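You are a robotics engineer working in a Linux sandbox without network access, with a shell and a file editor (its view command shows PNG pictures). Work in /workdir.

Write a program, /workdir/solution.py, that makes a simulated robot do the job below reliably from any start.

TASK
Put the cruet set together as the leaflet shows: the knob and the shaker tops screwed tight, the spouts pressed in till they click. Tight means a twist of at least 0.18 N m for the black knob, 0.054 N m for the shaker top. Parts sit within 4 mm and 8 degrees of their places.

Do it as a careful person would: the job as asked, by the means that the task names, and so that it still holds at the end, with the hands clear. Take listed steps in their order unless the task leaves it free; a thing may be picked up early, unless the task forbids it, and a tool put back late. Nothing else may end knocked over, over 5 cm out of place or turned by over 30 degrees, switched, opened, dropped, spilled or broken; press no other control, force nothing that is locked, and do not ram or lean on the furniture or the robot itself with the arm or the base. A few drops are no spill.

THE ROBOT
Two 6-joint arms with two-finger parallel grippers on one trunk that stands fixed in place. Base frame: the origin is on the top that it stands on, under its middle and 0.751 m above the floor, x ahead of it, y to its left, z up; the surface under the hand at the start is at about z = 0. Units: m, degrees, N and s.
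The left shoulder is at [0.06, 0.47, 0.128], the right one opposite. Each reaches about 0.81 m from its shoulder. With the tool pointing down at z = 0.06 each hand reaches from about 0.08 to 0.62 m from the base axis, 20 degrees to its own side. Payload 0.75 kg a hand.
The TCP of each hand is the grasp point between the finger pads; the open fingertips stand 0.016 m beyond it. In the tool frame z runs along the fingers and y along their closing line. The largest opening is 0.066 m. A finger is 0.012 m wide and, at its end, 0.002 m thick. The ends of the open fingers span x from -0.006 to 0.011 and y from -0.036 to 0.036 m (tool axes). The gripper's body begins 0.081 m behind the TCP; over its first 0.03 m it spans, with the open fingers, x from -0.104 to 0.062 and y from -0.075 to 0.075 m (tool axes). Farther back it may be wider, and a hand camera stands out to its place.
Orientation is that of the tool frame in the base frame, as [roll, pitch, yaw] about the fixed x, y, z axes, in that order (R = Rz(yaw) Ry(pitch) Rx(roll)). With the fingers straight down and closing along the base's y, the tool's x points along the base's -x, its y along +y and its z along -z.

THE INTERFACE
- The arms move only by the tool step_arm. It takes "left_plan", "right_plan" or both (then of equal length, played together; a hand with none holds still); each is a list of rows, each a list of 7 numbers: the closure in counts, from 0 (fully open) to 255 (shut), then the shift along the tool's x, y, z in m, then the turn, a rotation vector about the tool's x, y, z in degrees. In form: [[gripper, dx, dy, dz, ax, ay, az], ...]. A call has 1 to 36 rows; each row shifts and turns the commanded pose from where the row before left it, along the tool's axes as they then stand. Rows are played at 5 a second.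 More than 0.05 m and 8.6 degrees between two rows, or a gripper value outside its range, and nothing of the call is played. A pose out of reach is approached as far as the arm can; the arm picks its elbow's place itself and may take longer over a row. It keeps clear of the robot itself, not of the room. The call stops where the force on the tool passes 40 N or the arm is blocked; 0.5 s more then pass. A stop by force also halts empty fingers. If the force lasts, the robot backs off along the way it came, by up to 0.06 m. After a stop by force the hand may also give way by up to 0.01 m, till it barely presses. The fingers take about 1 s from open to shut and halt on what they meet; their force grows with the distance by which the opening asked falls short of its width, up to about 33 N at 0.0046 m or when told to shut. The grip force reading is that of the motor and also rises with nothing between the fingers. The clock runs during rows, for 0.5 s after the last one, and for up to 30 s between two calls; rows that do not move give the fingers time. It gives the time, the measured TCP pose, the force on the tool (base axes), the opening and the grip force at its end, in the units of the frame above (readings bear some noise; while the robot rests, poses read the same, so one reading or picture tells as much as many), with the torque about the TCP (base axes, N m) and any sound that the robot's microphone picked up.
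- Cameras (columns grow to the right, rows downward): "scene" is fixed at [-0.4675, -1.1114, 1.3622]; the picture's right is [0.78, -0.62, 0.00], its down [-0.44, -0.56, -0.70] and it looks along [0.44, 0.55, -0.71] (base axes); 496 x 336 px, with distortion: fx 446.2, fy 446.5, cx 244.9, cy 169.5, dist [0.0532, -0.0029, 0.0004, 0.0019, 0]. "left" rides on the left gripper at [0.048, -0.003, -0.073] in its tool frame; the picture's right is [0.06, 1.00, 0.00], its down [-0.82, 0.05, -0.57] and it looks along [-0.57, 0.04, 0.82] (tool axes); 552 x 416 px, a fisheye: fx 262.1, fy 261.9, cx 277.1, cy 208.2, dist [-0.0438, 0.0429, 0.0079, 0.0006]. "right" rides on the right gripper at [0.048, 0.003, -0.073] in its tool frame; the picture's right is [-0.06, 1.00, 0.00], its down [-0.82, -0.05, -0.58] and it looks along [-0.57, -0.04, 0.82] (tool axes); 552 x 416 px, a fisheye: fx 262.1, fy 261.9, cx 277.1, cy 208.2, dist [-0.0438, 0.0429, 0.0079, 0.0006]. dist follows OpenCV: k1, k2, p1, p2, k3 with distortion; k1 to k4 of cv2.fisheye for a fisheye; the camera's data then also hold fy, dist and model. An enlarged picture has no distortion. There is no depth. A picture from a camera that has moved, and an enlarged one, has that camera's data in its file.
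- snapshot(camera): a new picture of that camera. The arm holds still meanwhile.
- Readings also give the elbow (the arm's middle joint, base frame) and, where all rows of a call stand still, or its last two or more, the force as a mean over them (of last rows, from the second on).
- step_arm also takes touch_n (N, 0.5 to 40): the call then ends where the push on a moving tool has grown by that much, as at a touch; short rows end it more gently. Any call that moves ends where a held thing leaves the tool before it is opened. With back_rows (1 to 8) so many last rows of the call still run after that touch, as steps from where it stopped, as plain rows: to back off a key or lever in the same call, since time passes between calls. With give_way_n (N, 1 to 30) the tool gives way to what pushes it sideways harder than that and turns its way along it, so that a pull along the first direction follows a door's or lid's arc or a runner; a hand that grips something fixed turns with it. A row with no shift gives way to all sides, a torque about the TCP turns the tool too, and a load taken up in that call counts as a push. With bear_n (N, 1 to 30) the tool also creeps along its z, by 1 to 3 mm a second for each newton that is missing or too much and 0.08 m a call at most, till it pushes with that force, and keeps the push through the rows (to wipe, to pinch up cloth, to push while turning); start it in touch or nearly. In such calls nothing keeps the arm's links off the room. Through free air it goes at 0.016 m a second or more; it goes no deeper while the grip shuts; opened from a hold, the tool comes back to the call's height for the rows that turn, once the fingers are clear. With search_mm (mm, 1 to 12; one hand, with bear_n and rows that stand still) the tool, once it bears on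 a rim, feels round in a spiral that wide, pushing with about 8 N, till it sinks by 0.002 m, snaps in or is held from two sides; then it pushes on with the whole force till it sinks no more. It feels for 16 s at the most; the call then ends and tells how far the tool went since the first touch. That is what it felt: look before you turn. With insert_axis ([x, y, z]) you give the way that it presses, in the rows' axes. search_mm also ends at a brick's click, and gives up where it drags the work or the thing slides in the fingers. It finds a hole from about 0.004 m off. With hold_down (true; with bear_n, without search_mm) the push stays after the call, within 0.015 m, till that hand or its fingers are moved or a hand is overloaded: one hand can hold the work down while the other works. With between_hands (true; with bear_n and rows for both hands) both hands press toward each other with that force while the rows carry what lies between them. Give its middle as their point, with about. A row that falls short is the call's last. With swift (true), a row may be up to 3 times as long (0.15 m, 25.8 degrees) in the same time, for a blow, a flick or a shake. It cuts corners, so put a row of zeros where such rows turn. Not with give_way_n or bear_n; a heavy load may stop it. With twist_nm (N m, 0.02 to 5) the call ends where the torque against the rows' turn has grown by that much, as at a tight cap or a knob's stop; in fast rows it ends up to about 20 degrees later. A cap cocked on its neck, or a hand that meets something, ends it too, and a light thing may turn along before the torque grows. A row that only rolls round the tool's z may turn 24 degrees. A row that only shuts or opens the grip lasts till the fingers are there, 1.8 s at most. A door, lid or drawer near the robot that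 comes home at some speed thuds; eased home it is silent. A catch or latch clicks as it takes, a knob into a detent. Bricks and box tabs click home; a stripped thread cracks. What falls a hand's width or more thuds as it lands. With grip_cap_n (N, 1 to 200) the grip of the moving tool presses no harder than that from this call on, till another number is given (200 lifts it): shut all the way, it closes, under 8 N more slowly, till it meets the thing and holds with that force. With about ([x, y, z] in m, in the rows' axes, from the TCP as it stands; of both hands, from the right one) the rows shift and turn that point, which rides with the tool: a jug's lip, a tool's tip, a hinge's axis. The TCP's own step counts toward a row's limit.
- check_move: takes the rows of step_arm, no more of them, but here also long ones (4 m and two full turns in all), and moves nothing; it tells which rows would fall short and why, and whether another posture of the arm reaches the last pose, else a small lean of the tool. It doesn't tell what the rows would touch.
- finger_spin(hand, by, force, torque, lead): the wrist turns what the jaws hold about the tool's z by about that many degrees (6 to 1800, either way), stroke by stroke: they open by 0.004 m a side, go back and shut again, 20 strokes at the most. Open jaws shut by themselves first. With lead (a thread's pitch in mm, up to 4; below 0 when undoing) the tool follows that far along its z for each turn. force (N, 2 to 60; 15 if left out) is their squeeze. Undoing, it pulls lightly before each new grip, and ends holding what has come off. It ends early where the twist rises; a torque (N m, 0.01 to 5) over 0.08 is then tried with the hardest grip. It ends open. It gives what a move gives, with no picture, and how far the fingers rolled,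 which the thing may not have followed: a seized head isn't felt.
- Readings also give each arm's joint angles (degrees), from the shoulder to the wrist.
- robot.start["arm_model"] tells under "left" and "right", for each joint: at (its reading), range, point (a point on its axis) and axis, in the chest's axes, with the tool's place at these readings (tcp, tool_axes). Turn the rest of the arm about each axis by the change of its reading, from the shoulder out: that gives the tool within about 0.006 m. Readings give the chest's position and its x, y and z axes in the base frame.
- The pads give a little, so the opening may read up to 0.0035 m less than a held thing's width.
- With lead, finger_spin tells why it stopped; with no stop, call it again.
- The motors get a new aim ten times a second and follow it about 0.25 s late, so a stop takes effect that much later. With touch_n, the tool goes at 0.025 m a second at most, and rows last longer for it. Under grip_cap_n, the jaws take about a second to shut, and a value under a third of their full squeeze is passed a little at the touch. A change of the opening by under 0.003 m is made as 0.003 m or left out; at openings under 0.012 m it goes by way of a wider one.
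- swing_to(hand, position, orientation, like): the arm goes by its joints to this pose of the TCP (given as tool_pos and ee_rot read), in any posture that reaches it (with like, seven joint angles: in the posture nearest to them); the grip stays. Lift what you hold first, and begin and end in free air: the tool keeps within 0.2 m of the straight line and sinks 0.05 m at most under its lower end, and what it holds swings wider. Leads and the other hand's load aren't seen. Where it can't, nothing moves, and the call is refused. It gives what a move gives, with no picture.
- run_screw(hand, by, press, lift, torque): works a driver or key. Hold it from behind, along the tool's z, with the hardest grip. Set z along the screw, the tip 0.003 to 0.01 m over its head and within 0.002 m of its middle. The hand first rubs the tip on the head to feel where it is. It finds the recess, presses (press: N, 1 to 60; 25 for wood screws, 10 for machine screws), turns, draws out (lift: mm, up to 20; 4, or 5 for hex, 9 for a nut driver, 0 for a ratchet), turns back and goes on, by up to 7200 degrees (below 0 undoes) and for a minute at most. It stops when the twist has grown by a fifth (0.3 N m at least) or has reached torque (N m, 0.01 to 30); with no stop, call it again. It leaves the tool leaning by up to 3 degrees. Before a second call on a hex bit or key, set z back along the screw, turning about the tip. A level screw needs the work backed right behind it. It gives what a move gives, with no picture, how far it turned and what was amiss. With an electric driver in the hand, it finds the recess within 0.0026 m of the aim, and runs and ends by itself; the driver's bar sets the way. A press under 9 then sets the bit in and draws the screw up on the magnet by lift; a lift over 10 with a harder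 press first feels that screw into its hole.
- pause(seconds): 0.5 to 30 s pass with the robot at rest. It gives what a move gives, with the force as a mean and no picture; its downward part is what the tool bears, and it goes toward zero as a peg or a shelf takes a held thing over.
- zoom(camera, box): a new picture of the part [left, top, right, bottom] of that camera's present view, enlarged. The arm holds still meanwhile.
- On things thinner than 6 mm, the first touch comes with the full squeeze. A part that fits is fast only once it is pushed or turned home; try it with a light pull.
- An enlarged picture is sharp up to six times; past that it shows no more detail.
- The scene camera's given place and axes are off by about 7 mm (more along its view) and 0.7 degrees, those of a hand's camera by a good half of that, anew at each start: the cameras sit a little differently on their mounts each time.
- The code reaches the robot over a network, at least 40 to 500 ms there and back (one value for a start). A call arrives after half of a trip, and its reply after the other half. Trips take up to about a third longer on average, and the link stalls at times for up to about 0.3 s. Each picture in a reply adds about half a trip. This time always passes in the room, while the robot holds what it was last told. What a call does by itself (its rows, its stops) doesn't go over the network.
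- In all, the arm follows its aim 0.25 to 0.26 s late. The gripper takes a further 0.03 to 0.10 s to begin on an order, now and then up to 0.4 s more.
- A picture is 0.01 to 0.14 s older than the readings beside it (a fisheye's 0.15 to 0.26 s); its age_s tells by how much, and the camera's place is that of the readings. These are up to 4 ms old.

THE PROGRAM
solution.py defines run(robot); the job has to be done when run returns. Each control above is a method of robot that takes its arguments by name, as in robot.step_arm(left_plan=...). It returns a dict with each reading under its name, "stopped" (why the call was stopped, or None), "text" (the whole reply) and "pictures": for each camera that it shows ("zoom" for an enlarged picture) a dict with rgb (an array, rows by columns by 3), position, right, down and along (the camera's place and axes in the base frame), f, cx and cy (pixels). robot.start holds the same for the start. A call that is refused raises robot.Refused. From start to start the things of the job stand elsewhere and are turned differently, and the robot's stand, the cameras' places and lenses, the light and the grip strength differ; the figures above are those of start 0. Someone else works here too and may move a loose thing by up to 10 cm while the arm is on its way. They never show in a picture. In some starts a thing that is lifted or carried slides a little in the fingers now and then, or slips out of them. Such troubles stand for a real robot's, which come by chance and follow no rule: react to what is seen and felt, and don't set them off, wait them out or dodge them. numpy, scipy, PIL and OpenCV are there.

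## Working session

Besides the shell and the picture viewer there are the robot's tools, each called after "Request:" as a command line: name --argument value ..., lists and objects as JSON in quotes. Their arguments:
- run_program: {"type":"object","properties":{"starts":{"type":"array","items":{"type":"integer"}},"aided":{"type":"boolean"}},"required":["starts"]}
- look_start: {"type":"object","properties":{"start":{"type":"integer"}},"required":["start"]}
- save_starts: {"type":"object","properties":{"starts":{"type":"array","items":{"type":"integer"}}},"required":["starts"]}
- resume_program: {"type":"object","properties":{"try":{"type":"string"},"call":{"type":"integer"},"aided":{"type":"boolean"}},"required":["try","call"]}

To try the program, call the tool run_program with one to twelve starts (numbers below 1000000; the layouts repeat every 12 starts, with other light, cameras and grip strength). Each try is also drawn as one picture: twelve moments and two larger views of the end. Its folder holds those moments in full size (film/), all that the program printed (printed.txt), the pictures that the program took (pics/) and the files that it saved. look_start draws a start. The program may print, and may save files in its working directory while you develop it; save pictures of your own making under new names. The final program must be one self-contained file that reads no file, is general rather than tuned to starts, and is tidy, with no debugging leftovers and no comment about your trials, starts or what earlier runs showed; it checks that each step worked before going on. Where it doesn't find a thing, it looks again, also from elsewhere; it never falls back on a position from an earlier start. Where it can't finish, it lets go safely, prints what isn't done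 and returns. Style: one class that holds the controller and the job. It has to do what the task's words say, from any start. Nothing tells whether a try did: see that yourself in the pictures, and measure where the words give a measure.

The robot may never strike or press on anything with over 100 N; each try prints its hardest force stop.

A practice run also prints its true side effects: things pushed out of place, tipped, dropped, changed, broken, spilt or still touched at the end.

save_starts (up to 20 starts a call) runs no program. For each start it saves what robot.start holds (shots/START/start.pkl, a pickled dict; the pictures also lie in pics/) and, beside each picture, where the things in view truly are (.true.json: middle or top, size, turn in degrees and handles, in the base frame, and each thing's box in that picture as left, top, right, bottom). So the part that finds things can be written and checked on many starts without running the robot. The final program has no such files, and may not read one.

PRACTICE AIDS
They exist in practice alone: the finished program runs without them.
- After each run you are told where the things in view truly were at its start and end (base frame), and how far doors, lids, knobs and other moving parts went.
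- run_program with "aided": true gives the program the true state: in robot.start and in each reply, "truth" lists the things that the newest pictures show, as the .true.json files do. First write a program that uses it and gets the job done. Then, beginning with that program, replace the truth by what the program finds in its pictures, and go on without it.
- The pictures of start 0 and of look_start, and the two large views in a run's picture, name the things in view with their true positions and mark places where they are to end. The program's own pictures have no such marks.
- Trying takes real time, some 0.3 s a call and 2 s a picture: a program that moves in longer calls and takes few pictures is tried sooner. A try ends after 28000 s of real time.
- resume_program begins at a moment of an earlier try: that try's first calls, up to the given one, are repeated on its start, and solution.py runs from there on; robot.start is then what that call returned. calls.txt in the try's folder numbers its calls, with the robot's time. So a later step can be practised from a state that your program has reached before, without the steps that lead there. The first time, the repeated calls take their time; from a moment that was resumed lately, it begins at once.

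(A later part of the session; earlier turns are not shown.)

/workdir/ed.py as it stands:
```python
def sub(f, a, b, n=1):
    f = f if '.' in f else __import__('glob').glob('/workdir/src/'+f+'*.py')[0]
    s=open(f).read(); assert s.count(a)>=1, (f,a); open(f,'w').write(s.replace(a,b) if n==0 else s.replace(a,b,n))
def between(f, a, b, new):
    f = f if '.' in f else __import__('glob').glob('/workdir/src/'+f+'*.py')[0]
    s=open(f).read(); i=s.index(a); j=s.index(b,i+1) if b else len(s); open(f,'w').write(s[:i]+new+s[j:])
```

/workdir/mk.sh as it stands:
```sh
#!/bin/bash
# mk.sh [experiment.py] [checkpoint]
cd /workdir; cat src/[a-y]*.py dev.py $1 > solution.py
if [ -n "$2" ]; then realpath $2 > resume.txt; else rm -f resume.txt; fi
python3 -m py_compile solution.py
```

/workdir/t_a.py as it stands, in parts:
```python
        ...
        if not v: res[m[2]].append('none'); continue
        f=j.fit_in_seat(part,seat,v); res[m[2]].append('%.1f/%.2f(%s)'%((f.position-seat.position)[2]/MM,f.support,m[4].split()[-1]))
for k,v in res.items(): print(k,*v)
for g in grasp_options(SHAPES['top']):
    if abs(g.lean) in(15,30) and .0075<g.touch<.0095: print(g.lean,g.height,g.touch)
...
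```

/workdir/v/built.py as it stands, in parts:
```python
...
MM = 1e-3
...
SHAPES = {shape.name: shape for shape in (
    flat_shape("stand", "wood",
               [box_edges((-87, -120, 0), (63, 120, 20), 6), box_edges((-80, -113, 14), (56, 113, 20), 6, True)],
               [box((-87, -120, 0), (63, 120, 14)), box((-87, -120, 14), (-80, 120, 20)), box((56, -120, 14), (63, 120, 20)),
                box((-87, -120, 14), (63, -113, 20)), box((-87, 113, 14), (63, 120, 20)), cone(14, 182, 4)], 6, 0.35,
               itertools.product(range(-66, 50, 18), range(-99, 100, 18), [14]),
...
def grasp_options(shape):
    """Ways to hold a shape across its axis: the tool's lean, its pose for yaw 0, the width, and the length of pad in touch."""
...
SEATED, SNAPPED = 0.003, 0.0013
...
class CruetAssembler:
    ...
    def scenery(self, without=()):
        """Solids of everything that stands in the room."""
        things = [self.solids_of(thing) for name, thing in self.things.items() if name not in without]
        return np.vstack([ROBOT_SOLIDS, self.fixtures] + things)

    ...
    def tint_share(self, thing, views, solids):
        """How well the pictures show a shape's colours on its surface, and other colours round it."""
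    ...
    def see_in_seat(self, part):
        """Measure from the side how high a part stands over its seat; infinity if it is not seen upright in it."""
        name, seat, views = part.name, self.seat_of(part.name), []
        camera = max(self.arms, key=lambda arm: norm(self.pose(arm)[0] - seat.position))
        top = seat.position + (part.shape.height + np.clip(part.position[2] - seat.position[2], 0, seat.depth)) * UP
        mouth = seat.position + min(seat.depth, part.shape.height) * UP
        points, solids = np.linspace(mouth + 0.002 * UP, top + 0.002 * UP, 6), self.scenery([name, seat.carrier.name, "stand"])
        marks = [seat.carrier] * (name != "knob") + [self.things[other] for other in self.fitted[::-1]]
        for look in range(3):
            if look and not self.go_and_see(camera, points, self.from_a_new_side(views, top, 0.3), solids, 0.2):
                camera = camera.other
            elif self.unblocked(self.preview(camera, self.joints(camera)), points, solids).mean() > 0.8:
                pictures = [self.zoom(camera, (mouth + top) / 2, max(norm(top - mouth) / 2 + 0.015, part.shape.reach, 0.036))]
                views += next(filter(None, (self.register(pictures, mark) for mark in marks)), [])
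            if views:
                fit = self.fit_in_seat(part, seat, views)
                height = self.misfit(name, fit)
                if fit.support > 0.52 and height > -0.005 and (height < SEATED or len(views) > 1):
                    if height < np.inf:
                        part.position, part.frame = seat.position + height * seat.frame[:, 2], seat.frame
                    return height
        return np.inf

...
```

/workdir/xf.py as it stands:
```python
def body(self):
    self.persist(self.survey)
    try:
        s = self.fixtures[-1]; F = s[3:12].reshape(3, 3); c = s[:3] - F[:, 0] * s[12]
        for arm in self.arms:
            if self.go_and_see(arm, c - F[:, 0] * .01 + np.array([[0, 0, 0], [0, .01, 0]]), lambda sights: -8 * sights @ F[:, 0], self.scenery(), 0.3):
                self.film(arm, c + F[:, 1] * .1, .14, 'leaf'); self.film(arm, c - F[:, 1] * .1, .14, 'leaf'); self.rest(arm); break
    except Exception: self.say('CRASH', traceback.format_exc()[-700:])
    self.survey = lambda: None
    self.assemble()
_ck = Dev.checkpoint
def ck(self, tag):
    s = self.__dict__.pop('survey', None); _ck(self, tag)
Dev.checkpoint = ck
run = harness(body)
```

```bash
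cd /workdir && python3 - <<'E'
s=open('t_a.py').read()
s=s[:s.index("for g in grasp_options(SHAPES['top'])")]
s=s.replace("'%.1f/%.2f(%s)'%((f.position-seat.position)[2]/MM,f.support,m[4].split()[-1])","'%.1f/%.2f/c%.2f'%((f.position-seat.position)[2]/MM,f.support,j.tint_share(f,v,j.scenery([name])))")
open('t_a.py','w').write(s)
E
time (python3 t_a.py 053_start48 053_start49 052_start44 > /tmp/a1.txt & python3 t_a.py 053_start46 053_start50 052_start41 > /tmp/a2.txt; wait); cat /tmp/a1.txt /tmp/a2.txt
```

```text
rack 1.1/0.76/c0.56 1.8/0.82/c0.60 0.2/0.82/c0.42
stem -0.3/0.85/c0.00 0.6/0.81/c0.01 0.5/0.84/c0.01
collar 0.3/0.85/c0.36 0.2/0.89/c0.30 -0.2/0.83/c0.33
knob -0.4/0.80/c0.37 -0.3/0.83/c0.28 -1.3/0.75/c0.30
oil -0.2/0.77/c0.63 0.0/0.72/c0.43 -0.6/0.80/c0.47
vinegar 0.2/0.78/c0.24 -0.5/0.73/c0.29 -0.2/0.67/c0.30
spout -1.5/0.78/c0.69 0.6/0.79/c0.57 0.6/0.78/c0.55 0.1/0.69/c0.54 0.0/0.76/c0.50 0.4/0.76/c0.64
salt -0.4/0.66/c0.31 -0.9/0.66/c0.10 -0.6/0.68/c0.14
pepper -0.6/0.68/c0.16 -1.1/0.69/c0.18 -1.0/0.72/c0.10
sugar -0.8/0.75/c0.58 -0.6/0.72/c0.30 -0.7/0.72/c0.32
top -0.5/0.83/c0.71 0.4/0.80/c0.57 -0.7/0.88/c0.79 -0.7/0.82/c0.70 -0.8/0.87/c0.45 -1.2/0.82/c0.44 -0.3/0.87/c0.62 -0.4/0.89/c0.66 -1.5/0.72/c0.52 -2.3/0.87/c0.61
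pot 0.2/0.80/c0.50 -0.5/0.81/c0.43 -0.0/0.81/c0.28
liner 22.8/0.75/c0.63 23.0/0.84/c0.46 21.7/0.88/c0.42 0.1/0.83/c0.24 0.7/0.83/c0.53
lid -3.6/0.37/c0.00 -3.6/0.50/c0.00 4.0/0.32/c0.00 0.5/0.29/c0.00 0.5/0.37/c0.00 1.5/0.92/c0.68 0.8/0.92/c0.40 1.4/0.80/c0.74 0.4/0.79/c0.64
dipper 0.3/0.85/c0.31 0.7/0.28/c0.01 -2.1/0.08/c0.00 1.7/0.29/c0.01 1.2/0.30/c0.04 1.7/0.33/c0.01 0.2/0.87/c0.19 0.4/0.77/c0.52
rack -0.2/0.73/c0.58 0.4/0.64/c0.76 -0.1/0.81/c0.46
stem 0.0/0.86/c0.09 -0.1/0.85/c0.57 0.1/0.85/c0.04
collar -0.2/0.89/c0.33 -0.1/0.84/c0.26 -0.0/0.87/c0.39
knob -0.6/0.81/c0.44 -0.1/0.81/c0.58 6.7/0.83/c0.28 6.6/0.77/c0.30 6.5/0.78/c0.50 6.7/0.79/c0.47 6.5/0.79/c0.43 6.6/0.82/c0.50
oil -0.6/0.74/c0.64 -1.2/0.79/c0.71
vinegar -0.1/0.78/c0.29 -0.1/0.74/c0.64
spout 0.3/0.74/c0.69 0.2/0.72/c0.53 1.5/0.74/c0.62 0.5/0.76/c0.67 0.7/0.75/c0.57
salt -0.2/0.64/c0.24 -1.2/0.77/c0.58
pepper 0.2/0.63/c0.30 -0.8/0.72/c0.44
sugar -1.4/0.72/c0.50 -1.0/0.68/c0.76
top -0.4/0.87/c0.75 1.2/0.77/c0.52 0.0/0.85/c0.74 -1.4/0.82/c0.83 -0.5/0.90/c0.80 -2.1/0.89/c0.79
pot -0.1/0.69/c0.16 -0.5/0.76/c0.48
liner 0.6/0.84/c0.54 0.3/0.80/c0.70
lid 0.6/0.92/c0.68 0.7/0.93/c0.79
dipper 0.4/0.87/c0.23 15.5/0.39/c0.00 -2.7/0.45/c0.00 2.6/0.27/c0.00 -5.1/0.24/c0.00 5.9/0.26/c0.00
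real	0m6.697s
user	0m11.192s
sys	0m0.604s
```

```bash
cd /workdir && python3 - <<'E'
from ed import *
sub('h_j', """                if fit.support > 0.52 and height > -0.005 and (height < SEATED or len(views) > 1):""",
"""                shown = fit.support + min(self.tint_share(fit, views, self.scenery([name])), 0.12) > 0.6
                if shown and height > -0.005 and (height < SEATED or len(views) > 1):""")
E
./mk.sh xf.py && cat src/f_handle.py
```

```text
    # ------------------------------------------------------------------ looking closely

    def nearest_first(self, point):
        return sorted(self.arms, key=lambda arm: norm(point - arm.shoulder))

    def close_view(self, centre, radius, solids, worth):
        """An enlarged picture of a place from the direction of most worth, in a list that is empty if there is none."""
        points = centre + 0.5 * min(radius, 0.03) * np.vstack([heading(np.arange(5) * 0.4 * np.pi), UP])
        for arm in self.nearest_first(centre):
            if not arm.held and self.go_and_see(arm, points, worth, solids, 0.12 + radius):
                return [self.zoom(arm, centre, radius)]
        return []

    @staticmethod
    def from_a_new_side(views, centre, rise):
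        """The worth of lines of sight: best at the given rise and square to those of the pictures so far."""
        sides = [unit((view.centre - centre)[:2]) for view in views]
        return lambda sights: -6 * (sights[:, 2] - rise) ** 2 - 2 * sum(dot(unit(sights[:, :2]), side) ** 2 for side in sides)

    def set_on_ground(self, thing):
        """Make a thing's pose agree with its resting on what lies under it."""
        if thing.frame[2, 2] > np.cos(4 * DEG):
            self.shift_thing(thing, np.zeros(3), turn_onto(thing.frame[:, 2], UP), middle_of(thing))
        if thing.shape.turned:
            gap = distance_to(self.scenery([thing.name]), thing.position + thing.shape.hull @ thing.frame.T, 0.02).min()
            thing.position = thing.position - UP * gap * (abs(gap) < 0.004)

    @staticmethod
    def shift_thing(thing, shift, rotation, pivot):
        thing.position, thing.frame = pivot + shift + rotation @ (thing.position - pivot), rotation @ thing.frame

    def turn_over(self, thing):
        self.shift_thing(thing, np.zeros(3), turn(np.pi * thing.frame[:, 0]), middle_of(thing))

    def inspect(self, thing):
        """Look at a thing from two sides or more and note exactly how it lies; tells whether it is there."""
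        shape, centre, solids, views = thing.shape, middle_of(thing), self.scenery([thing.name]), []
        frames = LOOSE_ATTITUDES if shape.turned else turn_about(2, np.arange(-12, 13, 2) * DEG) @ thing.frame
        radius, reversible = shape.reach + 0.012, shape.name in ("stem", "collar")
        for _ in range(2):
            views += self.close_view(centre, radius, solids, self.from_a_new_side(views, centre, 0.6))
        fit = self.fit_near(shape, centre, views, solids, frames, 0.011)
        if fit is None or fit.merit < 0.2 and fit.support < 0.5:
            return False
        if not self.convinces(fit) or shape.turned and not reversible and (fit.lead < 12 or fit.support < 0.62):
            end = unit(fit.frame[:, 2] * np.sign(fit.frame[2, 2] + 0.5) + 0.7 * UP)
            views += self.close_view(middle_of(fit), radius, solids, lambda sights: 4 * sights @ end)
            fit = self.fit_near(shape, middle_of(fit), views, solids, frames, 0.008)
        if fit is None or not self.convinces(fit):
            return False
        thing.position, thing.frame = fit.position, fit.frame
        if reversible and thing.frame[2, 2] < 0:
            self.turn_over(thing)
        if shape.turned:
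            thing.frame = frame_along(thing.frame[:, 2])
        self.set_on_ground(thing)
        return True

    def locate(self, name):
        """A loose thing with its present pose; it is searched for if it is not where it was."""
        thing, arms = self.things.get(name), self.arms
        if thing and not any(self.inspect(thing) for _ in range(1 if thing.shape.turned else 2)):
            arms = self.nearest_first(self.things.pop(name).position)
        self.search_for([name], arms)
        if name not in self.things:
            raise Setback("the %s is nowhere to be seen" % name)
        return self.things[name]

    def locate_set(self):
        """Measure again where the stand is; all that is on it counts as one thing meanwhile."""
        parts = {name: self.things.pop(name) for name in ["stand"] + self.fitted}
        base = parts.get("rack", parts["stand"])
        origin, attitude = base.position, base.frame
        solids = np.vstack([self.solids_of(part) for part in parts.values()])
        solids = placed_solids(solids, -origin @ attitude, attitude.T)
        SHAPES["set"] = finish_shape(Record(**{**vars(base.shape), "name": "set", "solids": solids}))
        self.things["set"] = Record(name="set", shape=SHAPES["set"], position=origin, frame=attitude)
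        try:
            found = self.locate("set")
        finally:
            self.things.pop("set", None)
            self.things.update(parts)
        shift, twist = (found.position - origin) * [1, 1, 0], turn_vector(found.frame @ attitude.T) * UP
        trust = 0.4 if norm(shift) < 0.004 and norm(twist) < 1.2 * DEG else 1
        for part in parts.values():
            self.shift_thing(part, trust * shift, turn(trust * twist), origin)

    # ------------------------------------------------------------------ picking up and setting down

    def steer(self, arm, position, frame, tolerance, step=0.008, point=np.zeros(3)):
        """Move straight to a pose in free air, and correct until a point of the tool is where it should be."""
        for _ in range(4):
            self.move_straight(arm, position, frame, step)
            origin, attitude = self.pose(arm)
            if norm((origin + attitude @ point - position - frame @ point) * [1, 1, 0.6]) < tolerance:
                return

    @staticmethod
    def grasp_pose(thing, grasp, back=0.0):
        frame = thing.frame @ grasp.frame
        return thing.position + thing.frame @ grasp.position - back * frame[:, 2], frame

    def look_again(self, arm, thing, prior, span):
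        """Correct a thing's pose by one enlarged picture from the hand that is at it."""
        view = self.zoom(arm, middle_of(thing), thing.shape.reach + 0.01)
        view.slack = scatter(0.35)
        seen = self.refine(thing, [view], self.scenery([thing.name]), 1.5 * MM, prior, span)
        if seen.support < 0.45:
            raise Setback("the %s is not where it was" % thing.name)
        thing.position, thing.frame = seen.position, seen.frame
        if holder := self.holder_of(thing):
            self.hold(holder, thing)

    def reach_for(self, thing, grasp, back, prior):
        """Bring the open fingers round a thing, from some way back."""
        arm = grasp.arm
        self.travel(arm, inverse(arm, *self.grasp_pose(thing, grasp, back))[0])
        self.set_opening(arm, grasp.width + 2 * grasp.play)
        self.look_again(arm, thing, prior, 0.007)
        self.steer(arm, *self.grasp_pose(thing, grasp, 0.7 * grasp.retreat), 1.5 * MM)
        self.steer(arm, *self.grasp_pose(thing, grasp), 1.6 * MM)

    def grip(self, thing, grasp, force):
        """Shut the fingers; that centres the thing between them."""
        arm = grasp.arm
        arm.grasp = grasp
        self.set_opening(arm, 0, grip_cap_n=force)
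        if not -4.5 * MM < arm.opening - grasp.width < 2.5 * MM or arm.opening < 2 * MM:
            raise Setback("the %s was not gripped properly" % thing.name)
        position, frame = self.pose(arm)
        contact, across = thing.position + grasp.height * thing.frame[:, 2], frame[:, 1]
        axis = thing.frame[:, 2] - across * (thing.frame[:, 2] @ across)
        self.shift_thing(thing, across * ((position - contact) @ across), turn_onto(thing.frame[:, 2], axis), contact)
        self.hold(arm, thing)

    def pick(self, thing, grasp):
        """Take a thing and lift it clear."""
        arm = grasp.arm
        self.reach_for(thing, grasp, grasp.retreat, belief((2.5, 2.5, 1), 0.7))
        self.grip(thing, grasp, GRIP_FORCE if thing.shape.turned else HARD_GRIP)
        self.lift_out(arm, 0.025)
        self.check_grip(arm)

    def lift_out(self, arm, least):
        """Raise the held thing straight up, by so much at least and right out of its seat if it is in there."""
        thing = arm.held.thing
        if thing.name in STEPS and STEPS[thing.name].carrier in ("stand", *self.fitted):
            seat = self.seat_of(thing.name)
            if norm((thing.position - seat.position)[:2]) < 0.012:
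                least = max(least, seat.depth + 2 * HOVER - self.height_over(arm, seat))
        if least > 0:
            self.move_straight(arm, self.pose(arm)[0] + least * UP, step=0.007, free=False)

    def hand_over(self, giver, seconds):
        """Pass the held thing to the other hand, which takes it with one of the given grasps; tells whether one fits."""
        thing = giver.held.thing
        plan = self.plan_handover(thing, self.present_grasp(giver), seconds)
        if plan is None:
            return False
        self.travel(giver, plan.posture, step=0.026)
        self.check_grip(giver)
        self.reach_for(thing, plan.grasp, plan.grasp.retreat + STANDOFF, belief(2.5, 0.7))
        self.grip(thing, plan.grasp, GRIP_FORCE)
        self.release(giver, STANDOFF)
        self.rest(giver)
        self.check_grip(giver.other)
        return True

    def room_round(self, thing, rooms=(AMPLE, NARROW, TIGHT)):
        """The first of the rooms with which a thing can be gripped, or None."""
        return next((room for room in rooms if any(self.rank_grasps(arm, thing, room=room) for arm in self.arms)), None)

    def first_grasp(self, thing, goal=None, rise=0.0):
        """The best grasp that serves for taking a thing to a goal, else one from which the other hand can take it over."""
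        def best(*purpose):
            grasps = [grasp for arm in self.arms for grasp in self.rank_grasps(arm, thing, *purpose, room=room)[:8]]
            return sorted(grasps, key=lambda grasp: -grasp.merit)

        room = self.room_round(thing)
        if not room:
            raise Setback("there is no way to grip the %s" % thing.name)
        choices = best(goal, rise)[:1]
        if goal and thing.shape.turned and not (choices and choices[0].merit > 0.6):
            firsts = best()
            seconds = {arm.name: self.rank_grasps(arm.other, thing, goal, rise, room=None)[:24] for arm in self.arms}
            for first in firsts:
                if self.plan_handover(thing, first, seconds[first.arm.name]):
                    return first
        return (choices or best())[0]

    def loose_things(self, apart_from):
        return [self.things[name] for name in self.to_do() if name in self.things and self.things[name] is not apart_from]

    def in_the_way(self, thing):
        """The loose things that lean on a large one, or the fewest neighbours without which a thing could be gripped."""
        others = sorted(self.loose_things(thing), key=lambda other: -self.overlap(other, self.solids_of(thing)) + 0.1 * norm(
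            middle_of(other) - middle_of(thing)))
        if not thing.shape.turned and (leaning := [other for other in others if self.overlap(other, self.solids_of(thing)) > -0.002]):
            return leaning
        for group in [()] + [(other,) for other in others[:4]] + list(itertools.combinations(others[:3], 2)):
            for other in group:
                del self.things[other.name]
            room = self.room_round(thing, (NARROW,))
            self.things.update({other.name: other for other in group})
            if room:
                return group
        return ()

    def set_aside(self, things):
        """Move those of the things that can be gripped to free places; tells whether there were any."""
        things = [thing for thing in things if thing.shape.turned and self.room_round(thing)]
        for thing in things:
            thing = self.locate(thing.name)
            self.pick(thing, self.first_grasp(thing))
            self.park(self.holder_of(thing))
        return bool(things)

    def fetch(self, thing, goal, rise):
        """Get a thing into a hand that can lower it to a goal, passing it between the hands if need be; returns that arm."""
        if not self.holder_of(thing):
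            self.pick(thing, self.first_grasp(thing, goal, rise))
        for _ in range(4):
            arm = self.holder_of(thing)
            if self.plan_release(arm, goal, rise) is not None:
                return arm
            if not (thing.shape.turned and (self.hand_over(arm, self.rank_grasps(arm.other, thing, goal, rise, room=None)[:24])
                                            or self.hand_over(arm, self.rank_grasps(arm.other, thing, room=None)[:60]))):
                break
        self.park(self.holder_of(thing))
        raise Setback("the %s cannot be put in place as it was held" % thing.name)

    @staticmethod
    def has_load(arm):
        return arm.held and arm.opening > max(arm.grasp.width - 5 * MM, 2 * MM)

    def spin_seen(self, thing, view, solids):
        """The attitude of a thing that may have turned about its own axis between the fingers."""
        angles = np.arange(-100, 101, 2) * DEG
        frames = thing.frame @ turn_about(2, angles)
        votes = [self.edge_votes(Record(shape=thing.shape, position=thing.position, frame=frame), view, solids, 0.004)[0].max()
                 for frame in frames]
        return frames[np.argmax((np.array(votes) + 1) * (1 + 0.2 * np.exp(-abs(angles) / (15 * DEG))))]

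    def slid_fits(self, thing, view, solids, tool):
        """Fits of a held thing at the poses to which it may have slid or swivelled between the pads."""
        frames, middle = turn(np.outer(np.arange(-36, 37, 3) * DEG, tool[:, 1])) @ thing.frame, middle_of(thing)
        for along in np.linspace(-1, 1, 7) * min(0.6 * thing.shape.reach, 0.027):
            for guess in self.search(thing.shape, middle + along * thing.frame[:, 2], [view], frames, 0.01, solids, (-1, 1), 2):
                guess.position -= tool[:, 1] * ((middle_of(guess) - middle) @ tool[:, 1])
                yield self.refine(guess, [view], solids, 2 * MM, belief((5, 0.6, 5), (0.6, 5, 0.6), tool), 0.003)

    def check_grip(self, arm):
        """See whether the held thing is still in the fingers, and how it sits there."""
        thing, tool = arm.held.thing, self.pose(arm)[1]
        view = self.zoom(arm, middle_of(thing), thing.shape.reach + 0.016)
        if not self.has_load(arm):
            raise Setback("the %s has slipped out of the fingers" % thing.name)
        view.slack, solids = scatter(0.35), self.scenery([thing.name])
        if not thing.shape.turned:
            thing.frame = self.spin_seen(thing, view, solids)
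        fit = self.refine(thing, [view], solids, 1.5 * MM, belief((1.5, 0.6, 1.5), (0.6, 1.5, 1.5), tool), 0.004)
        if fit.support < (0.7 if thing.shape.turned else 0.55):
            slid = max(self.slid_fits(thing, view, solids, tool), key=lambda slid: slid.tally[0] @ [1, -0.45, 0])
            fit = slid if slid.support > max(fit.support + 0.03 + 4 / slid.tally[0, 1], 0.55) else fit
        if fit.support < 0.3 and thing.shape.turned:
            raise Setback("the %s does not sit well in the fingers" % thing.name)
        thing.position, thing.frame = fit.position, fit.frame
        self.hold(arm, thing)

    @staticmethod
    def tool_for(arm, position, frame):
        """The TCP pose that puts the held thing at a pose."""
        attitude = frame @ arm.held.frame.T
        return position - attitude @ arm.held.position, attitude

    def release(self, arm, standoff=0.0):
        """Let go, and back the fingers away from the thing."""
        arm.held = None
        self.set_opening(arm, arm.grasp.width + 2 * RELEASE_PLAY)
        position, frame = self.pose(arm)
        self.move_straight(arm, position - (arm.grasp.retreat + standoff) * frame[:, 2], frame, 0.008)

    def carry(self, arm, position, frame):
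        """Bring the held thing to a pose, the last part of the way from above; it may shift in the fingers meanwhile."""
        for _ in range(3):
            tool, attitude = self.tool_for(arm, position, frame)
            above, slack = inverse(arm, tool + np.array([[0.018], [0.009], [0]]) * UP, np.array([attitude] * 3))
            if slack.max() < -3 * DEG:
                raise Setback("the %s is out of reach of its place as it is held" % arm.held.thing.name)
            goal = above[np.argmax(slack > min(0, slack.max() - DEG))]
            self.travel(arm, goal, 0.02, 0.026 if arm.held.thing.shape.turned else 0.018)
            self.check_grip(arm)
            if norm(turn_vector(self.tool_for(arm, position, frame)[1] @ attitude.T)) < 6 * DEG:
                break
        self.move_straight(arm, *self.tool_for(arm, position, frame), 0.008)

    def set_down(self, arm, position, frame):
        thing = arm.held.thing
        self.carry(arm, position + 0.012 * UP, frame)
        self.move_straight(arm, *self.tool_for(arm, position - MM * UP, frame), 0.003, free=False)
        self.release(arm)
        thing.position, thing.frame = np.r_[thing.position[:2], position[2]], turn_onto(thing.frame[:, 2], frame[:, 2]) @ thing.frame

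    def park(self, arm):
        """Set the held thing down on a free patch of a board, upright if the grasp allows."""
        thing, shape = arm.held.thing, arm.held.thing.shape
        solids = self.scenery([thing.name])
        spots = np.vstack([self.things[name].position + self.random.uniform((-0.1, -0.085, 0.01), (0.1, 0.085, 0.01), (60, 3))
                           @ self.things[name].frame.T for name in BOARDS])
        room = distance_to(solids[solids[:, 2] > 0.008], spots + 0.01 * UP, 0.1) - 0.15 * norm(spots - arm.shoulder)
        for lying, spot in itertools.product((False, True)[:1 + shape.turned], spots[np.argsort(-room)[:12]]):
            frame = frame_along(heading(self.random.uniform(0, 2 * np.pi))) if lying else turn_about(2, self.random.uniform(0, 2 * np.pi))
            position = spot - frame @ shape.middle * [1, 1, 0] - UP * (shape.hull @ frame[2]).min()
            frame = self.plan_release(arm, Record(position=position, frame=frame), 0.02)
            if frame is not None and self.overlap(Record(shape=shape, position=position + 0.006 * UP, frame=frame), solids) < -0.004:
                return self.set_down(arm, position, frame)
        self.put_down_here(arm)

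    def put_down_here(self, arm):
        """Lower the held thing straight down until it or the hand is about to touch, and let go."""
        position, frame = self.pose(arm)
        path, slack = inverse(arm, position - np.arange(0, position[2], 0.003)[:, None] * UP, frame)
        clear = (self.clearance(arm, path, self.moving_balls(arm), self.obstacles(arm)) > 0) & (slack > -3 * DEG)
        self.follow(arm, path[:np.argmin(np.r_[clear, False]) + 1], free=False)
        self.release(arm)

    # ------------------------------------------------------------------ putting parts in place

    def register(self, views, thing):
        """Correct pictures from one camera pose so that a thing lies in them where it is believed to be."""
        views[0].slack = scatter(2.2)
        fit = self.refine(thing, views[:1], self.scenery([thing.name]), 1.2 * MM, belief(0.01, 0.01))
        if fit.support < 0.3 or fit.tally[0, 1] < 8:
            return []
        for view in views:
            view.centre, view.slack = view.centre - fit.shifts[0][0], fit.shifts[0][1] + scatter(0.1)
        return views

    def sight_in(self, arm, seat):
        """Measure where the held part hangs against its seat, from two sides."""
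        part, views = arm.held.thing, []
        mouth = seat.position + seat.depth * seat.frame[:, 2]
        if part.name == "rack":
            mouth = mouth + RACK_PLATE * UP
        points = np.vstack([mouth + 0.012 * heading(np.arange(6) * np.pi / 3) + height * UP for height in (-0.004, 0.022)])
        solids = self.scenery([part.name, seat.carrier.name])
        for camera in [arm] * part.shape.turned + [arm.other] * 3:
            worth = self.from_a_new_side(views, mouth, 0.3 * part.shape.turned)
            if camera is not arm and not self.go_and_see(camera, points, worth, solids, 0.2):
                break
            pictures = [self.zoom(camera, mouth + 0.005 * UP, 0.036)]
            if part.shape.reach > 0.03 and camera is not arm:
                pictures.append(self.zoom(camera, middle_of(part), part.shape.reach + 0.008))
            views += self.register(pictures, seat.carrier)
            if views:
                fit = self.refine(part, views, self.scenery([part.name]), 1.2 * MM, belief(3, 1.2), 0.006)
                if fit.support < 0.64 and part.shape.turned and camera is not arm:
                    wide = self.refine(part, views, self.scenery([part.name]), 2 * MM, belief(9, 3), 0.016)
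                    fit = wide if wide.support > fit.support + 0.04 else fit
                lever = np.hstack([np.eye(3), skew(middle_of(fit) - mouth)])[:2]
                if fit.support > (0.53 if part.shape.turned else 0.4) and np.linalg.eigvalsh(lever @ fit.spread @ lever.T).max() < (0.65 * MM) ** 2 and camera is not arm:
                    self.shift_thing(part, np.zeros(3), fit.frame @ part.frame.T, self.pose(arm)[0])
                    self.hold(arm, part)
                    seat.position = seat.position + part.position - fit.position
                    return
        raise Setback("the %s cannot be seen over its place" % part.name)

    def line_up(self, arm, name):
        """Bring the held part exactly over its seat; returns the seat, turned as the part is."""
        seat = self.seat_of(name)
        seat.frame = self.plan_release(arm, seat, seat.depth + HOVER)
        rise = seat.depth + (HOVER if arm.held.thing.shape.turned else 3 * HOVER)
        self.carry(arm, seat.position + rise * UP, seat.frame)
        self.sight_in(arm, seat)
        self.steer(arm, *self.tool_for(arm, seat.position + (seat.depth + 0.004) * UP, seat.frame), MM, point=arm.held.position)
        return seat

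    def height_over(self, arm, seat):
        return (arm.held.thing.position - seat.position) @ seat.frame[:, 2]

    def lower(self, arm, seat, height, step):
        """Lower the held part to a height over its seat; returns by how much it falls short."""
        self.move_straight(arm, *self.tool_for(arm, seat.position + height * seat.frame[:, 2], seat.frame), step, free=False)
        return self.height_over(arm, seat) - height

    def circle(self, arm, seat, height, radius):
        """Rub the held part once round a small circle while aiming at a height over its seat."""
        position, frame = self.tool_for(arm, seat.position + height * seat.frame[:, 2], seat.frame)
        around = np.vstack([heading(self.random.uniform(0, 2 * np.pi) + np.arange(10) * np.pi / 4), np.zeros(3)]) * radius
        self.follow(arm, inverse(arm, position + around, frame)[0], free=False)

    def square_up(self, arm, seat, height):
        """Turn the held part to match its seat again; it may have turned between the pads on its way down the rod."""
        part = arm.held.thing
        position, frame = part.position, part.frame
        self.check_grip(arm)
        part.position, part.frame = position, turn(turn_vector(part.frame @ frame.T) * UP) @ frame
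        self.hold(arm, part)
        self.lower(arm, seat, height, 0.004)

    def try_turned(self, arm, seat, frame, height):
        """Lift the held part to a height over its seat and give it another attitude there, if the hand has room for that."""
        goal = Record(position=seat.position, frame=frame)
        if np.isfinite(self.ease_at(arm, arm.held.thing, goal, height, [self.present_grasp(arm)], [0.0], RELEASE_PLAY, 0)[0]).all():
            self.lower(arm, seat, height, 0.004)
            seat.frame = frame
            self.lower(arm, seat, height, 0.004)

    def feed(self, arm, seat, goal, enough=0.0):
        """Lower the held part to a height over its seat in short steps, and rub it round where it catches above enough."""
        part, frame = arm.held.thing, seat.frame
        while (height := self.height_over(arm, seat)) > goal + 2 * MM:
            stride = 0.009 if height > seat.depth - 0.02 else 0.014
            caught = self.lower(arm, seat, max(height - stride, goal - 2.5 * MM), 0.004) > 2.2 * MM
            height = self.height_over(arm, seat)
            for (radius, deeper), angle in zip(RUBS, TRIAL_TURNS):
                if caught and height > goal + 2 * MM:
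                    if part.name == "liner":
                        self.try_turned(arm, seat, frame @ turn_about(2, angle), height + 1.5 * MM)
                    self.circle(arm, seat, height - deeper, radius)
                    caught = self.height_over(arm, seat) > max(height - 2.2 * MM, goal + 2 * MM)
            if caught and self.height_over(arm, seat) > max(goal + 2 * MM, enough):
                raise Setback("the %s does not go into its place" % part.name)
            if caught:
                return
            if height < seat.depth - 2 * MM:
                offset = part.position - seat.position
                seat.position += 0.5 * (offset - seat.frame[:, 2] * (offset @ seat.frame[:, 2]))

    def press_in(self, part, seat):
        """Push a part down ever harder till it is home, clicks or cannot be pushed harder; tells whether it clicked."""
        if (arm := self.holder_of(part)) and part.shape.name == "spout" and arm.grasp.height < NOZZLE_FOOT:
            self.release(arm)
            self.see_in_seat(part)
        if not self.holder_of(part):
            grasp = self.first_grasp(part)
            self.reach_for(part, grasp, grasp.retreat, belief(2, 1))
            self.grip(part, grasp, GRIP_FORCE)
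        arm, push, clicked, spare = self.holder_of(part), 6, False, 3
        self.set_opening(arm, 0, grip_cap_n=HARD_GRIP)
        arm.held.engaged = True
        position, frame = self.pose(arm)
        while push < 40 and spare and not clicked and self.reply[arm.name + "_ft_force"][2] < 33:
            position[2] = self.pose(arm)[0][2]
            self.follow(arm, [inverse(arm, position, frame)[0]], free=False, push=push)
            clicked = "snap" in str(self.reply.get("heard"))
            if self.pose(arm)[0][2] > position[2] - 4 * MM:
                push += 3
            spare -= part.shape.name != "spout" and self.height_over(arm, seat) < 2 * MM
        self.follow(arm, [self.joints(arm)], free=False)
        if self.height_over(arm, seat) > STARTED[part.shape.name]:
            raise Setback("the %s cannot be pressed in" % part.name)
        return clicked
```

Request:
run_program --starts '[52,53,54,55,56,57]' --aided true

```text
start 52: the program ran to its end; ended at 2467 s after 1173 calls; force stops 0; side effects: none; picture: runs/055_start52/film.png
truly, at the start (base frame, m): cruet stand middle [0.286, 0.013, 0.091], turned 90.0 degrees; holed rack middle [0.376, 0.29, 0.036], turned -90.0 degrees; wooden stem middle [0.274, 0.39, 0.058], turned -90.0 degrees; white collar middle [0.269, 0.325, 0.015], turned -90.0 degrees; oil bottle middle [0.416, -0.091, 0.022], turned -179.0 degrees; vinegar bottle middle [0.39, -0.459, 0.022], turned -2.0 degrees; salt caster middle [0.315, -0.171, 0.044], turned -46.0 degrees; pepper caster middle [0.309, -0.27, 0.044], turned -90.0 degrees; sugar caster middle [0.278, -0.352, 0.044], turned 51.0 degrees; mustard pot middle [0.337, -0.325, 0.033], turned -178.0 degrees; blue liner middle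 [0.25, 0.207, 0.037], turned 76.0 degrees; mustard lid middle [0.171, 0.145, 0.009], turned 139.0 degrees; mustard dipper middle [0.219, -0.34, 0.05], turned -90.0 degrees; black knob middle [0.269, 0.26, 0.027], turned -90.0 degrees; pouring spout middle [0.181, -0.246, 0.022], turned 82.0 degrees; pouring spout middle [0.116, -0.288, 0.012], turned -179.0 degrees
truly, at the end (base frame, m): cruet stand middle [0.255, -0.004, 0.091], turned -95.0 degrees; holed rack middle [0.255, -0.003, 0.04], turned -94.0 degrees; wooden stem middle [0.266, -0.004, 0.113], turned -11.0 degrees; white collar middle [0.266, -0.004, 0.166], turned -70.0 degrees; oil bottle middle [0.295, 0.065, 0.068], turned -13.0 degrees; vinegar bottle middle [0.283, -0.076, 0.068], turned 80.0 degrees; salt caster middle [0.221, 0.077, 0.048], turned 76.0 degrees; pepper caster middle [0.218, 0.025, 0.048], turned 65.0 degrees; sugar caster middle [0.216, -0.025, 0.048], turned 1.0 degrees; mustard pot middle [0.209, -0.078, 0.037], turned -47.0 degrees; blue liner middle [0.21, -0.078, 0.048], turned 20.0 degrees; mustard lid middle [0.212, -0.077, 0.076], turned 160.0 degrees; mustard dipper middle [0.212, -0.077, 0.08], turned -26.0 degrees; black knob middle [0.266, -0.005, 0.188], turned -179.0 degrees; pouring spout middle [0.295, 0.065, 0.134], turned -154.0 degrees; pouring spout middle [0.283, -0.076, 0.134], turned 5.0 degrees
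Setback: the right arm was stopped: stopped in row 10 (right hand): the held thing left the tool; the commanded pose is now the measured one

start 53: the program ran to its end; ended at 2611 s after 1147 calls; force stops 1, the hardest at 46 N; side effects: none; picture: runs/055_start53/film.png
truly, at the start (base frame, m): cruet stand middle [0.227, -0.022, 0.091], turned -169.0 degrees; holed rack middle [0.376, 0.29, 0.036], turned -90.0 degrees; wooden stem middle [0.274, 0.39, 0.058], turned -90.0 degrees; white collar middle [0.237, 0.431, 0.012], turned 90.0 degrees; oil bottle middle [0.445, -0.17, 0.064], turned 165.0 degrees; vinegar bottle middle [0.533, -0.403, 0.022], turned -117.0 degrees; salt caster middle [0.292, -0.195, 0.044], turned -110.0 degrees; pepper caster middle [0.309, -0.27, 0.044], turned -90.0 degrees; sugar caster middle [0.141, -0.275, 0.034], turned -10.0 degrees; mustard pot middle [0.369, -0.335, 0.033], turned -15.0 degrees; blue liner middle [0.211, 0.112, 0.014], turned 0.0 degrees; mustard lid middle [0.192, 0.199, 0.018], turned 73.0 degrees; mustard dipper middle [0.219, -0.34, 0.05], turned -90.0 degrees; black knob middle [0.269, 0.26, 0.027], turned -90.0 degrees; pouring spout middle [0.264, -0.359, 0.022], turned -16.0 degrees; pouring spout middle [0.16, -0.345, 0.011], turned 147.0 degrees
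truly, at the end (base frame, m): cruet stand middle [0.243, 0.017, 0.091], turned -90.0 degrees; holed rack middle [0.243, 0.017, 0.04], turned -90.0 degrees; wooden stem middle [0.255, 0.017, 0.113], turned -82.0 degrees; white collar middle [0.255, 0.017, 0.166], turned -31.0 degrees; oil bottle middle [0.279, 0.089, 0.068], turned 171.0 degrees; vinegar bottle middle [0.279, -0.053, 0.068], turned 40.0 degrees; salt caster middle [0.207, 0.096, 0.048], turned 24.0 degrees; pepper caster middle [0.204, 0.045, 0.048], turned -91.0 degrees; sugar caster middle [0.205, -0.007, 0.048], turned 100.0 degrees; mustard pot middle [0.204, -0.062, 0.037], turned 99.0 degrees; blue liner middle [0.205, -0.062, 0.048], turned 86.0 degrees; mustard lid middle [0.205, -0.061, 0.076], turned 98.0 degrees; mustard dipper middle [0.205, -0.062, 0.08], turned -114.0 degrees; black knob middle [0.255, 0.017, 0.188], turned -68.0 degrees; pouring spout middle [0.279, 0.089, 0.134], turned -24.0 degrees; pouring spout middle [0.279, -0.053, 0.134], turned 40.0 degrees
Setback: the right arm was stopped: stopped in row 5 (right hand): the held thing left the tool; the commanded pose is now the measured one
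Setback: the right arm was stopped: None
Setback: the right arm was stopped: stopped in row 3 (right hand): the force on the tool passed its limit at 46 N (the readings are from after the stop); the commanded pose is now the measured one

start 54: the program ran to its end; ended at 2516 s after 1145 calls; force stops 0; side effects: none; picture: runs/055_start54/film.png
truly, at the start (base frame, m): cruet stand middle [0.309, 0.0, 0.091], turned -90.0 degrees; holed rack middle [0.376, 0.29, 0.036], turned -90.0 degrees; wooden stem middle [0.274, 0.39, 0.058], turned -90.0 degrees; white collar middle [0.258, 0.282, 0.015], turned -91.0 degrees; oil bottle middle [0.434, -0.208, 0.064], turned 3.0 degrees; vinegar bottle middle [0.437, -0.372, 0.064], turned -140.0 degrees; salt caster middle [0.287, -0.2, 0.044], turned -105.0 degrees; pepper caster middle [0.345, -0.254, 0.044], turned 169.0 degrees; sugar caster middle [0.303, -0.339, 0.044], turned -94.0 degrees; mustard pot middle [0.399, -0.271, 0.033], turned -94.0 degrees; blue liner middle [0.274, 0.19, 0.037], turned -90.0 degrees; mustard lid middle [0.185, 0.204, 0.018], turned -39.0 degrees; mustard dipper middle [0.214, -0.327, 0.05], turned -94.0 degrees; black knob middle [0.173, 0.121, 0.017], turned -8.0 degrees; pouring spout middle [0.136, -0.262, 0.012], turned 11.0 degrees; pouring spout middle [0.249, -0.324, 0.022], turned 76.0 degrees
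truly, at the end (base frame, m): cruet stand middle [0.24, -0.021, 0.091], turned -95.0 degrees; holed rack middle [0.24, -0.022, 0.04], turned -95.0 degrees; wooden stem middle [0.252, -0.023, 0.113], turned 133.0 degrees; white collar middle [0.252, -0.023, 0.166], turned 154.0 degrees; oil bottle middle [0.281, 0.045, 0.068], turned 107.0 degrees; vinegar bottle middle [0.268, -0.095, 0.068], turned -82.0 degrees; salt caster middle [0.211, 0.059, 0.048], turned 7.0 degrees; pepper caster middle [0.204, 0.009, 0.048], turned 152.0 degrees; sugar caster middle [0.199, -0.044, 0.048], turned -139.0 degrees; mustard pot middle [0.194, -0.095, 0.037], turned 14.0 degrees; blue liner middle [0.194, -0.094, 0.046], turned -139.0 degrees; mustard lid middle [0.194, -0.093, 0.074], turned -59.0 degrees; mustard dipper middle [0.194, -0.093, 0.078], turned -44.0 degrees; black knob middle [0.252, -0.023, 0.188], turned -62.0 degrees; pouring spout middle [0.281, 0.045, 0.134], turned 50.0 degrees; pouring spout middle [0.268, -0.095, 0.134], turned -65.0 degrees
Setback: no free way for the right arm
Setback: no free way for the right arm
Setback: the right arm was stopped: stopped in row 8 (right hand): the held thing left the tool; the commanded pose is now the measured one

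start 55: the program ran to its end; ended at 2230 s after 1106 calls; force stops 0; side effects: none; picture: runs/055_start55/film.png
truly, at the start (base frame, m): cruet stand middle [0.352, -0.019, 0.091], turned -177.0 degrees; holed rack middle [0.376, 0.29, 0.036], turned -90.0 degrees; wooden stem middle [0.274, 0.39, 0.058], turned -90.0 degrees; white collar middle [0.28, 0.316, 0.015], turned -1.0 degrees; oil bottle middle [0.43, -0.182, 0.064], turned -113.0 degrees; vinegar bottle middle [0.343, -0.459, 0.022], turned -4.0 degrees; salt caster middle [0.422, -0.32, 0.044], turned 110.0 degrees; pepper caster middle [0.303, -0.258, 0.044], turned -88.0 degrees; sugar caster middle [0.271, -0.325, 0.044], turned -63.0 degrees; mustard pot middle [0.425, -0.256, 0.033], turned -171.0 degrees; blue liner middle [0.274, 0.19, 0.037], turned -90.0 degrees; mustard lid middle [0.18, 0.187, 0.018], turned -71.0 degrees; mustard dipper middle [0.219, -0.34, 0.05], turned -90.0 degrees; black knob middle [0.269, 0.26, 0.027], turned -90.0 degrees; pouring spout middle [0.219, -0.2, 0.038], turned -90.0 degrees; pouring spout middle [0.161, -0.247, 0.016], turned -90.0 degrees
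truly, at the end (base frame, m): cruet stand middle [0.247, 0.004, 0.091], turned -99.0 degrees; holed rack middle [0.247, 0.005, 0.04], turned -99.0 degrees; wooden stem middle [0.259, 0.002, 0.113], turned 153.0 degrees; white collar middle [0.259, 0.002, 0.166], turned 18.0 degrees; oil bottle middle [0.292, 0.069, 0.068], turned -72.0 degrees; vinegar bottle middle [0.269, -0.069, 0.068], turned 94.0 degrees; salt caster middle [0.221, 0.089, 0.048], turned 93.0 degrees; pepper caster middle [0.213, 0.038, 0.048], turned 46.0 degrees; sugar caster middle [0.206, -0.014, 0.048], turned 108.0 degrees; mustard pot middle [0.198, -0.067, 0.037], turned -97.0 degrees; blue liner middle [0.198, -0.066, 0.046], turned -97.0 degrees; mustard lid middle [0.198, -0.066, 0.074], turned -36.0 degrees; mustard dipper middle [0.197, -0.066, 0.078], turned -47.0 degrees; black knob middle [0.259, 0.002, 0.188], turned -78.0 degrees; pouring spout middle [0.269, -0.069, 0.134], turned -85.0 degrees; pouring spout middle [0.292, 0.069, 0.134], turned -159.0 degrees

start 56: the program ran to its end; ended at 1625 s after 531 calls; force stops 0; side effects: none; picture: runs/055_start56/film.png
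truly, at the start (base frame, m): cruet stand middle [0.325, -0.028, 0.091], turned 3.0 degrees; holed rack middle [0.376, 0.29, 0.036], turned -90.0 degrees; wooden stem middle [0.274, 0.39, 0.058], turned -90.0 degrees; white collar middle [0.269, 0.325, 0.015], turned -90.0 degrees; oil bottle middle [0.437, -0.18, 0.064], turned -179.0 degrees; vinegar bottle middle [0.427, -0.347, 0.064], turned 121.0 degrees; salt caster middle [0.336, -0.126, 0.03], turned 169.0 degrees; pepper caster middle [0.323, -0.259, 0.044], turned -37.0 degrees; sugar caster middle [0.315, -0.316, 0.044], turned -92.0 degrees; mustard pot middle [0.399, -0.27, 0.033], turned -90.0 degrees; blue liner middle [0.234, 0.169, 0.037], turned 18.0 degrees; mustard lid middle [0.187, 0.157, 0.018], turned 178.0 degrees; mustard dipper middle [0.219, -0.34, 0.05], turned -90.0 degrees; black knob middle [0.269, 0.26, 0.027], turned -90.0 degrees; pouring spout middle [0.257, -0.267, 0.022], turned 108.0 degrees; pouring spout middle [0.182, -0.286, 0.022], turned -110.0 degrees
truly, at the end (base frame, m): cruet stand middle [0.229, -0.116, 0.11], turned -115.0 degrees; holed rack middle [0.376, 0.29, 0.036], turned -90.0 degrees; wooden stem middle [0.274, 0.39, 0.058], turned -90.0 degrees; white collar middle [0.269, 0.325, 0.015], turned -90.0 degrees; oil bottle middle [0.437, -0.18, 0.064], turned -179.0 degrees; vinegar bottle middle [0.427, -0.347, 0.064], turned 121.0 degrees; salt caster middle [0.282, -0.249, 0.028], turned -11.0 degrees; pepper caster middle [0.323, -0.26, 0.044], turned -34.0 degrees; sugar caster middle [0.315, -0.316, 0.044], turned -92.0 degrees; mustard pot middle [0.399, -0.27, 0.033], turned -90.0 degrees; blue liner middle [0.234, 0.169, 0.037], turned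 18.0 degrees; mustard lid middle [0.187, 0.157, 0.018], turned 178.0 degrees; mustard dipper middle [0.219, -0.34, 0.05], turned -90.0 degrees; black knob middle [0.269, 0.26, 0.027], turned -90.0 degrees; pouring spout middle [0.253, -0.275, 0.022], turned 164.0 degrees; pouring spout middle [-0.069, -0.307, 0.012], turned -161.0 degrees
Setback: the stand is out of reach of its place as it is held
Setback: the stand cannot be put in place as it was held
Setback: the left arm was stopped: stopped in row 23 (left hand): the held thing left the tool; the commanded pose is now the measured one
Setback: the stand is nowhere to be seen
Setback: the stand is nowhere to be seen
Setback: the stand is nowhere to be seen
Giving up (too many setbacks). Not in place: rack, stem, collar, knob, oil, vinegar, spout 1, spout 2, salt, pepper, sugar, top 1, top 2, top 3, pot, liner, lid, dipper.

start 57: the program ran to its end; ended at 3253 s after 1500 calls; force stops 0; side effects: none; picture: runs/055_start57/film.png
truly, at the start (base frame, m): cruet stand middle [0.335, 0.006, 0.091], turned 167.0 degrees; holed rack middle [0.376, 0.29, 0.036], turned -90.0 degrees; wooden stem middle [0.274, 0.39, 0.058], turned -90.0 degrees; white collar middle [0.269, 0.325, 0.015], turned -90.0 degrees; oil bottle middle [0.396, -0.234, 0.064], turned -36.0 degrees; vinegar bottle middle [0.425, -0.309, 0.064], turned 22.0 degrees; salt caster middle [0.298, -0.438, 0.018], turned -1.0 degrees; pepper caster middle [0.399, -0.384, 0.044], turned 30.0 degrees; sugar caster middle [0.304, -0.303, 0.044], turned 95.0 degrees; mustard pot middle [0.464, -0.143, 0.027], turned 25.0 degrees; blue liner middle [0.233, 0.183, 0.037], turned 18.0 degrees; mustard lid middle [0.17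, 0.205, 0.013], turned 52.0 degrees; mustard dipper middle [0.219, -0.34, 0.05], turned -90.0 degrees; black knob middle [0.269, 0.26, 0.027], turned -90.0 degrees; pouring spout middle [0.257, -0.217, 0.022], turned -138.0 degrees; pouring spout middle [0.171, -0.339, 0.013], turned -139.0 degrees
truly, at the end (base frame, m): cruet stand middle [0.253, -0.015, 0.091], turned -94.0 degrees; holed rack middle [0.253, -0.014, 0.04], turned -94.0 degrees; wooden stem middle [0.265, -0.016, 0.113], turned 141.0 degrees; white collar middle [0.265, -0.016, 0.166], turned 161.0 degrees; oil bottle middle [0.291, 0.054, 0.068], turned -13.0 degrees; vinegar bottle middle [0.283, -0.087, 0.068], turned 114.0 degrees; salt caster middle [0.221, 0.067, 0.048], turned -100.0 degrees; pepper caster middle [0.217, 0.016, 0.048], turned -142.0 degrees; sugar caster middle [0.212, -0.036, 0.048], turned -115.0 degrees; mustard pot middle [0.211, -0.088, 0.037], turned 31.0 degrees; blue liner middle [0.211, -0.089, 0.046], turned -14.0 degrees; mustard lid middle [0.21, -0.088, 0.074], turned 127.0 degrees; mustard dipper middle [0.21, -0.088, 0.078], turned -33.0 degrees; black knob middle [0.265, -0.015, 0.188], turned 169.0 degrees; pouring spout middle [0.283, -0.087, 0.134], turned -166.0 degrees; pouring spout middle [0.291, 0.054, 0.134], turned -176.0 degrees
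Setback: the right arm was stopped: stopped in row 24 (right hand): the held thing left the tool; the commanded pose is now the measured one
Setback: the stand is out of reach of its place as it is held
Setback: the stand cannot be put in place as it was held
Setback: the right arm was stopped: stopped in row 5 (right hand): the held thing left the tool; the commanded pose is now the measured one
Setback: the left arm was stopped: None
Setback: the liner does not sit in its place
Setback: the liner does not sit in its place
Setback: the liner does not sit in its place
```

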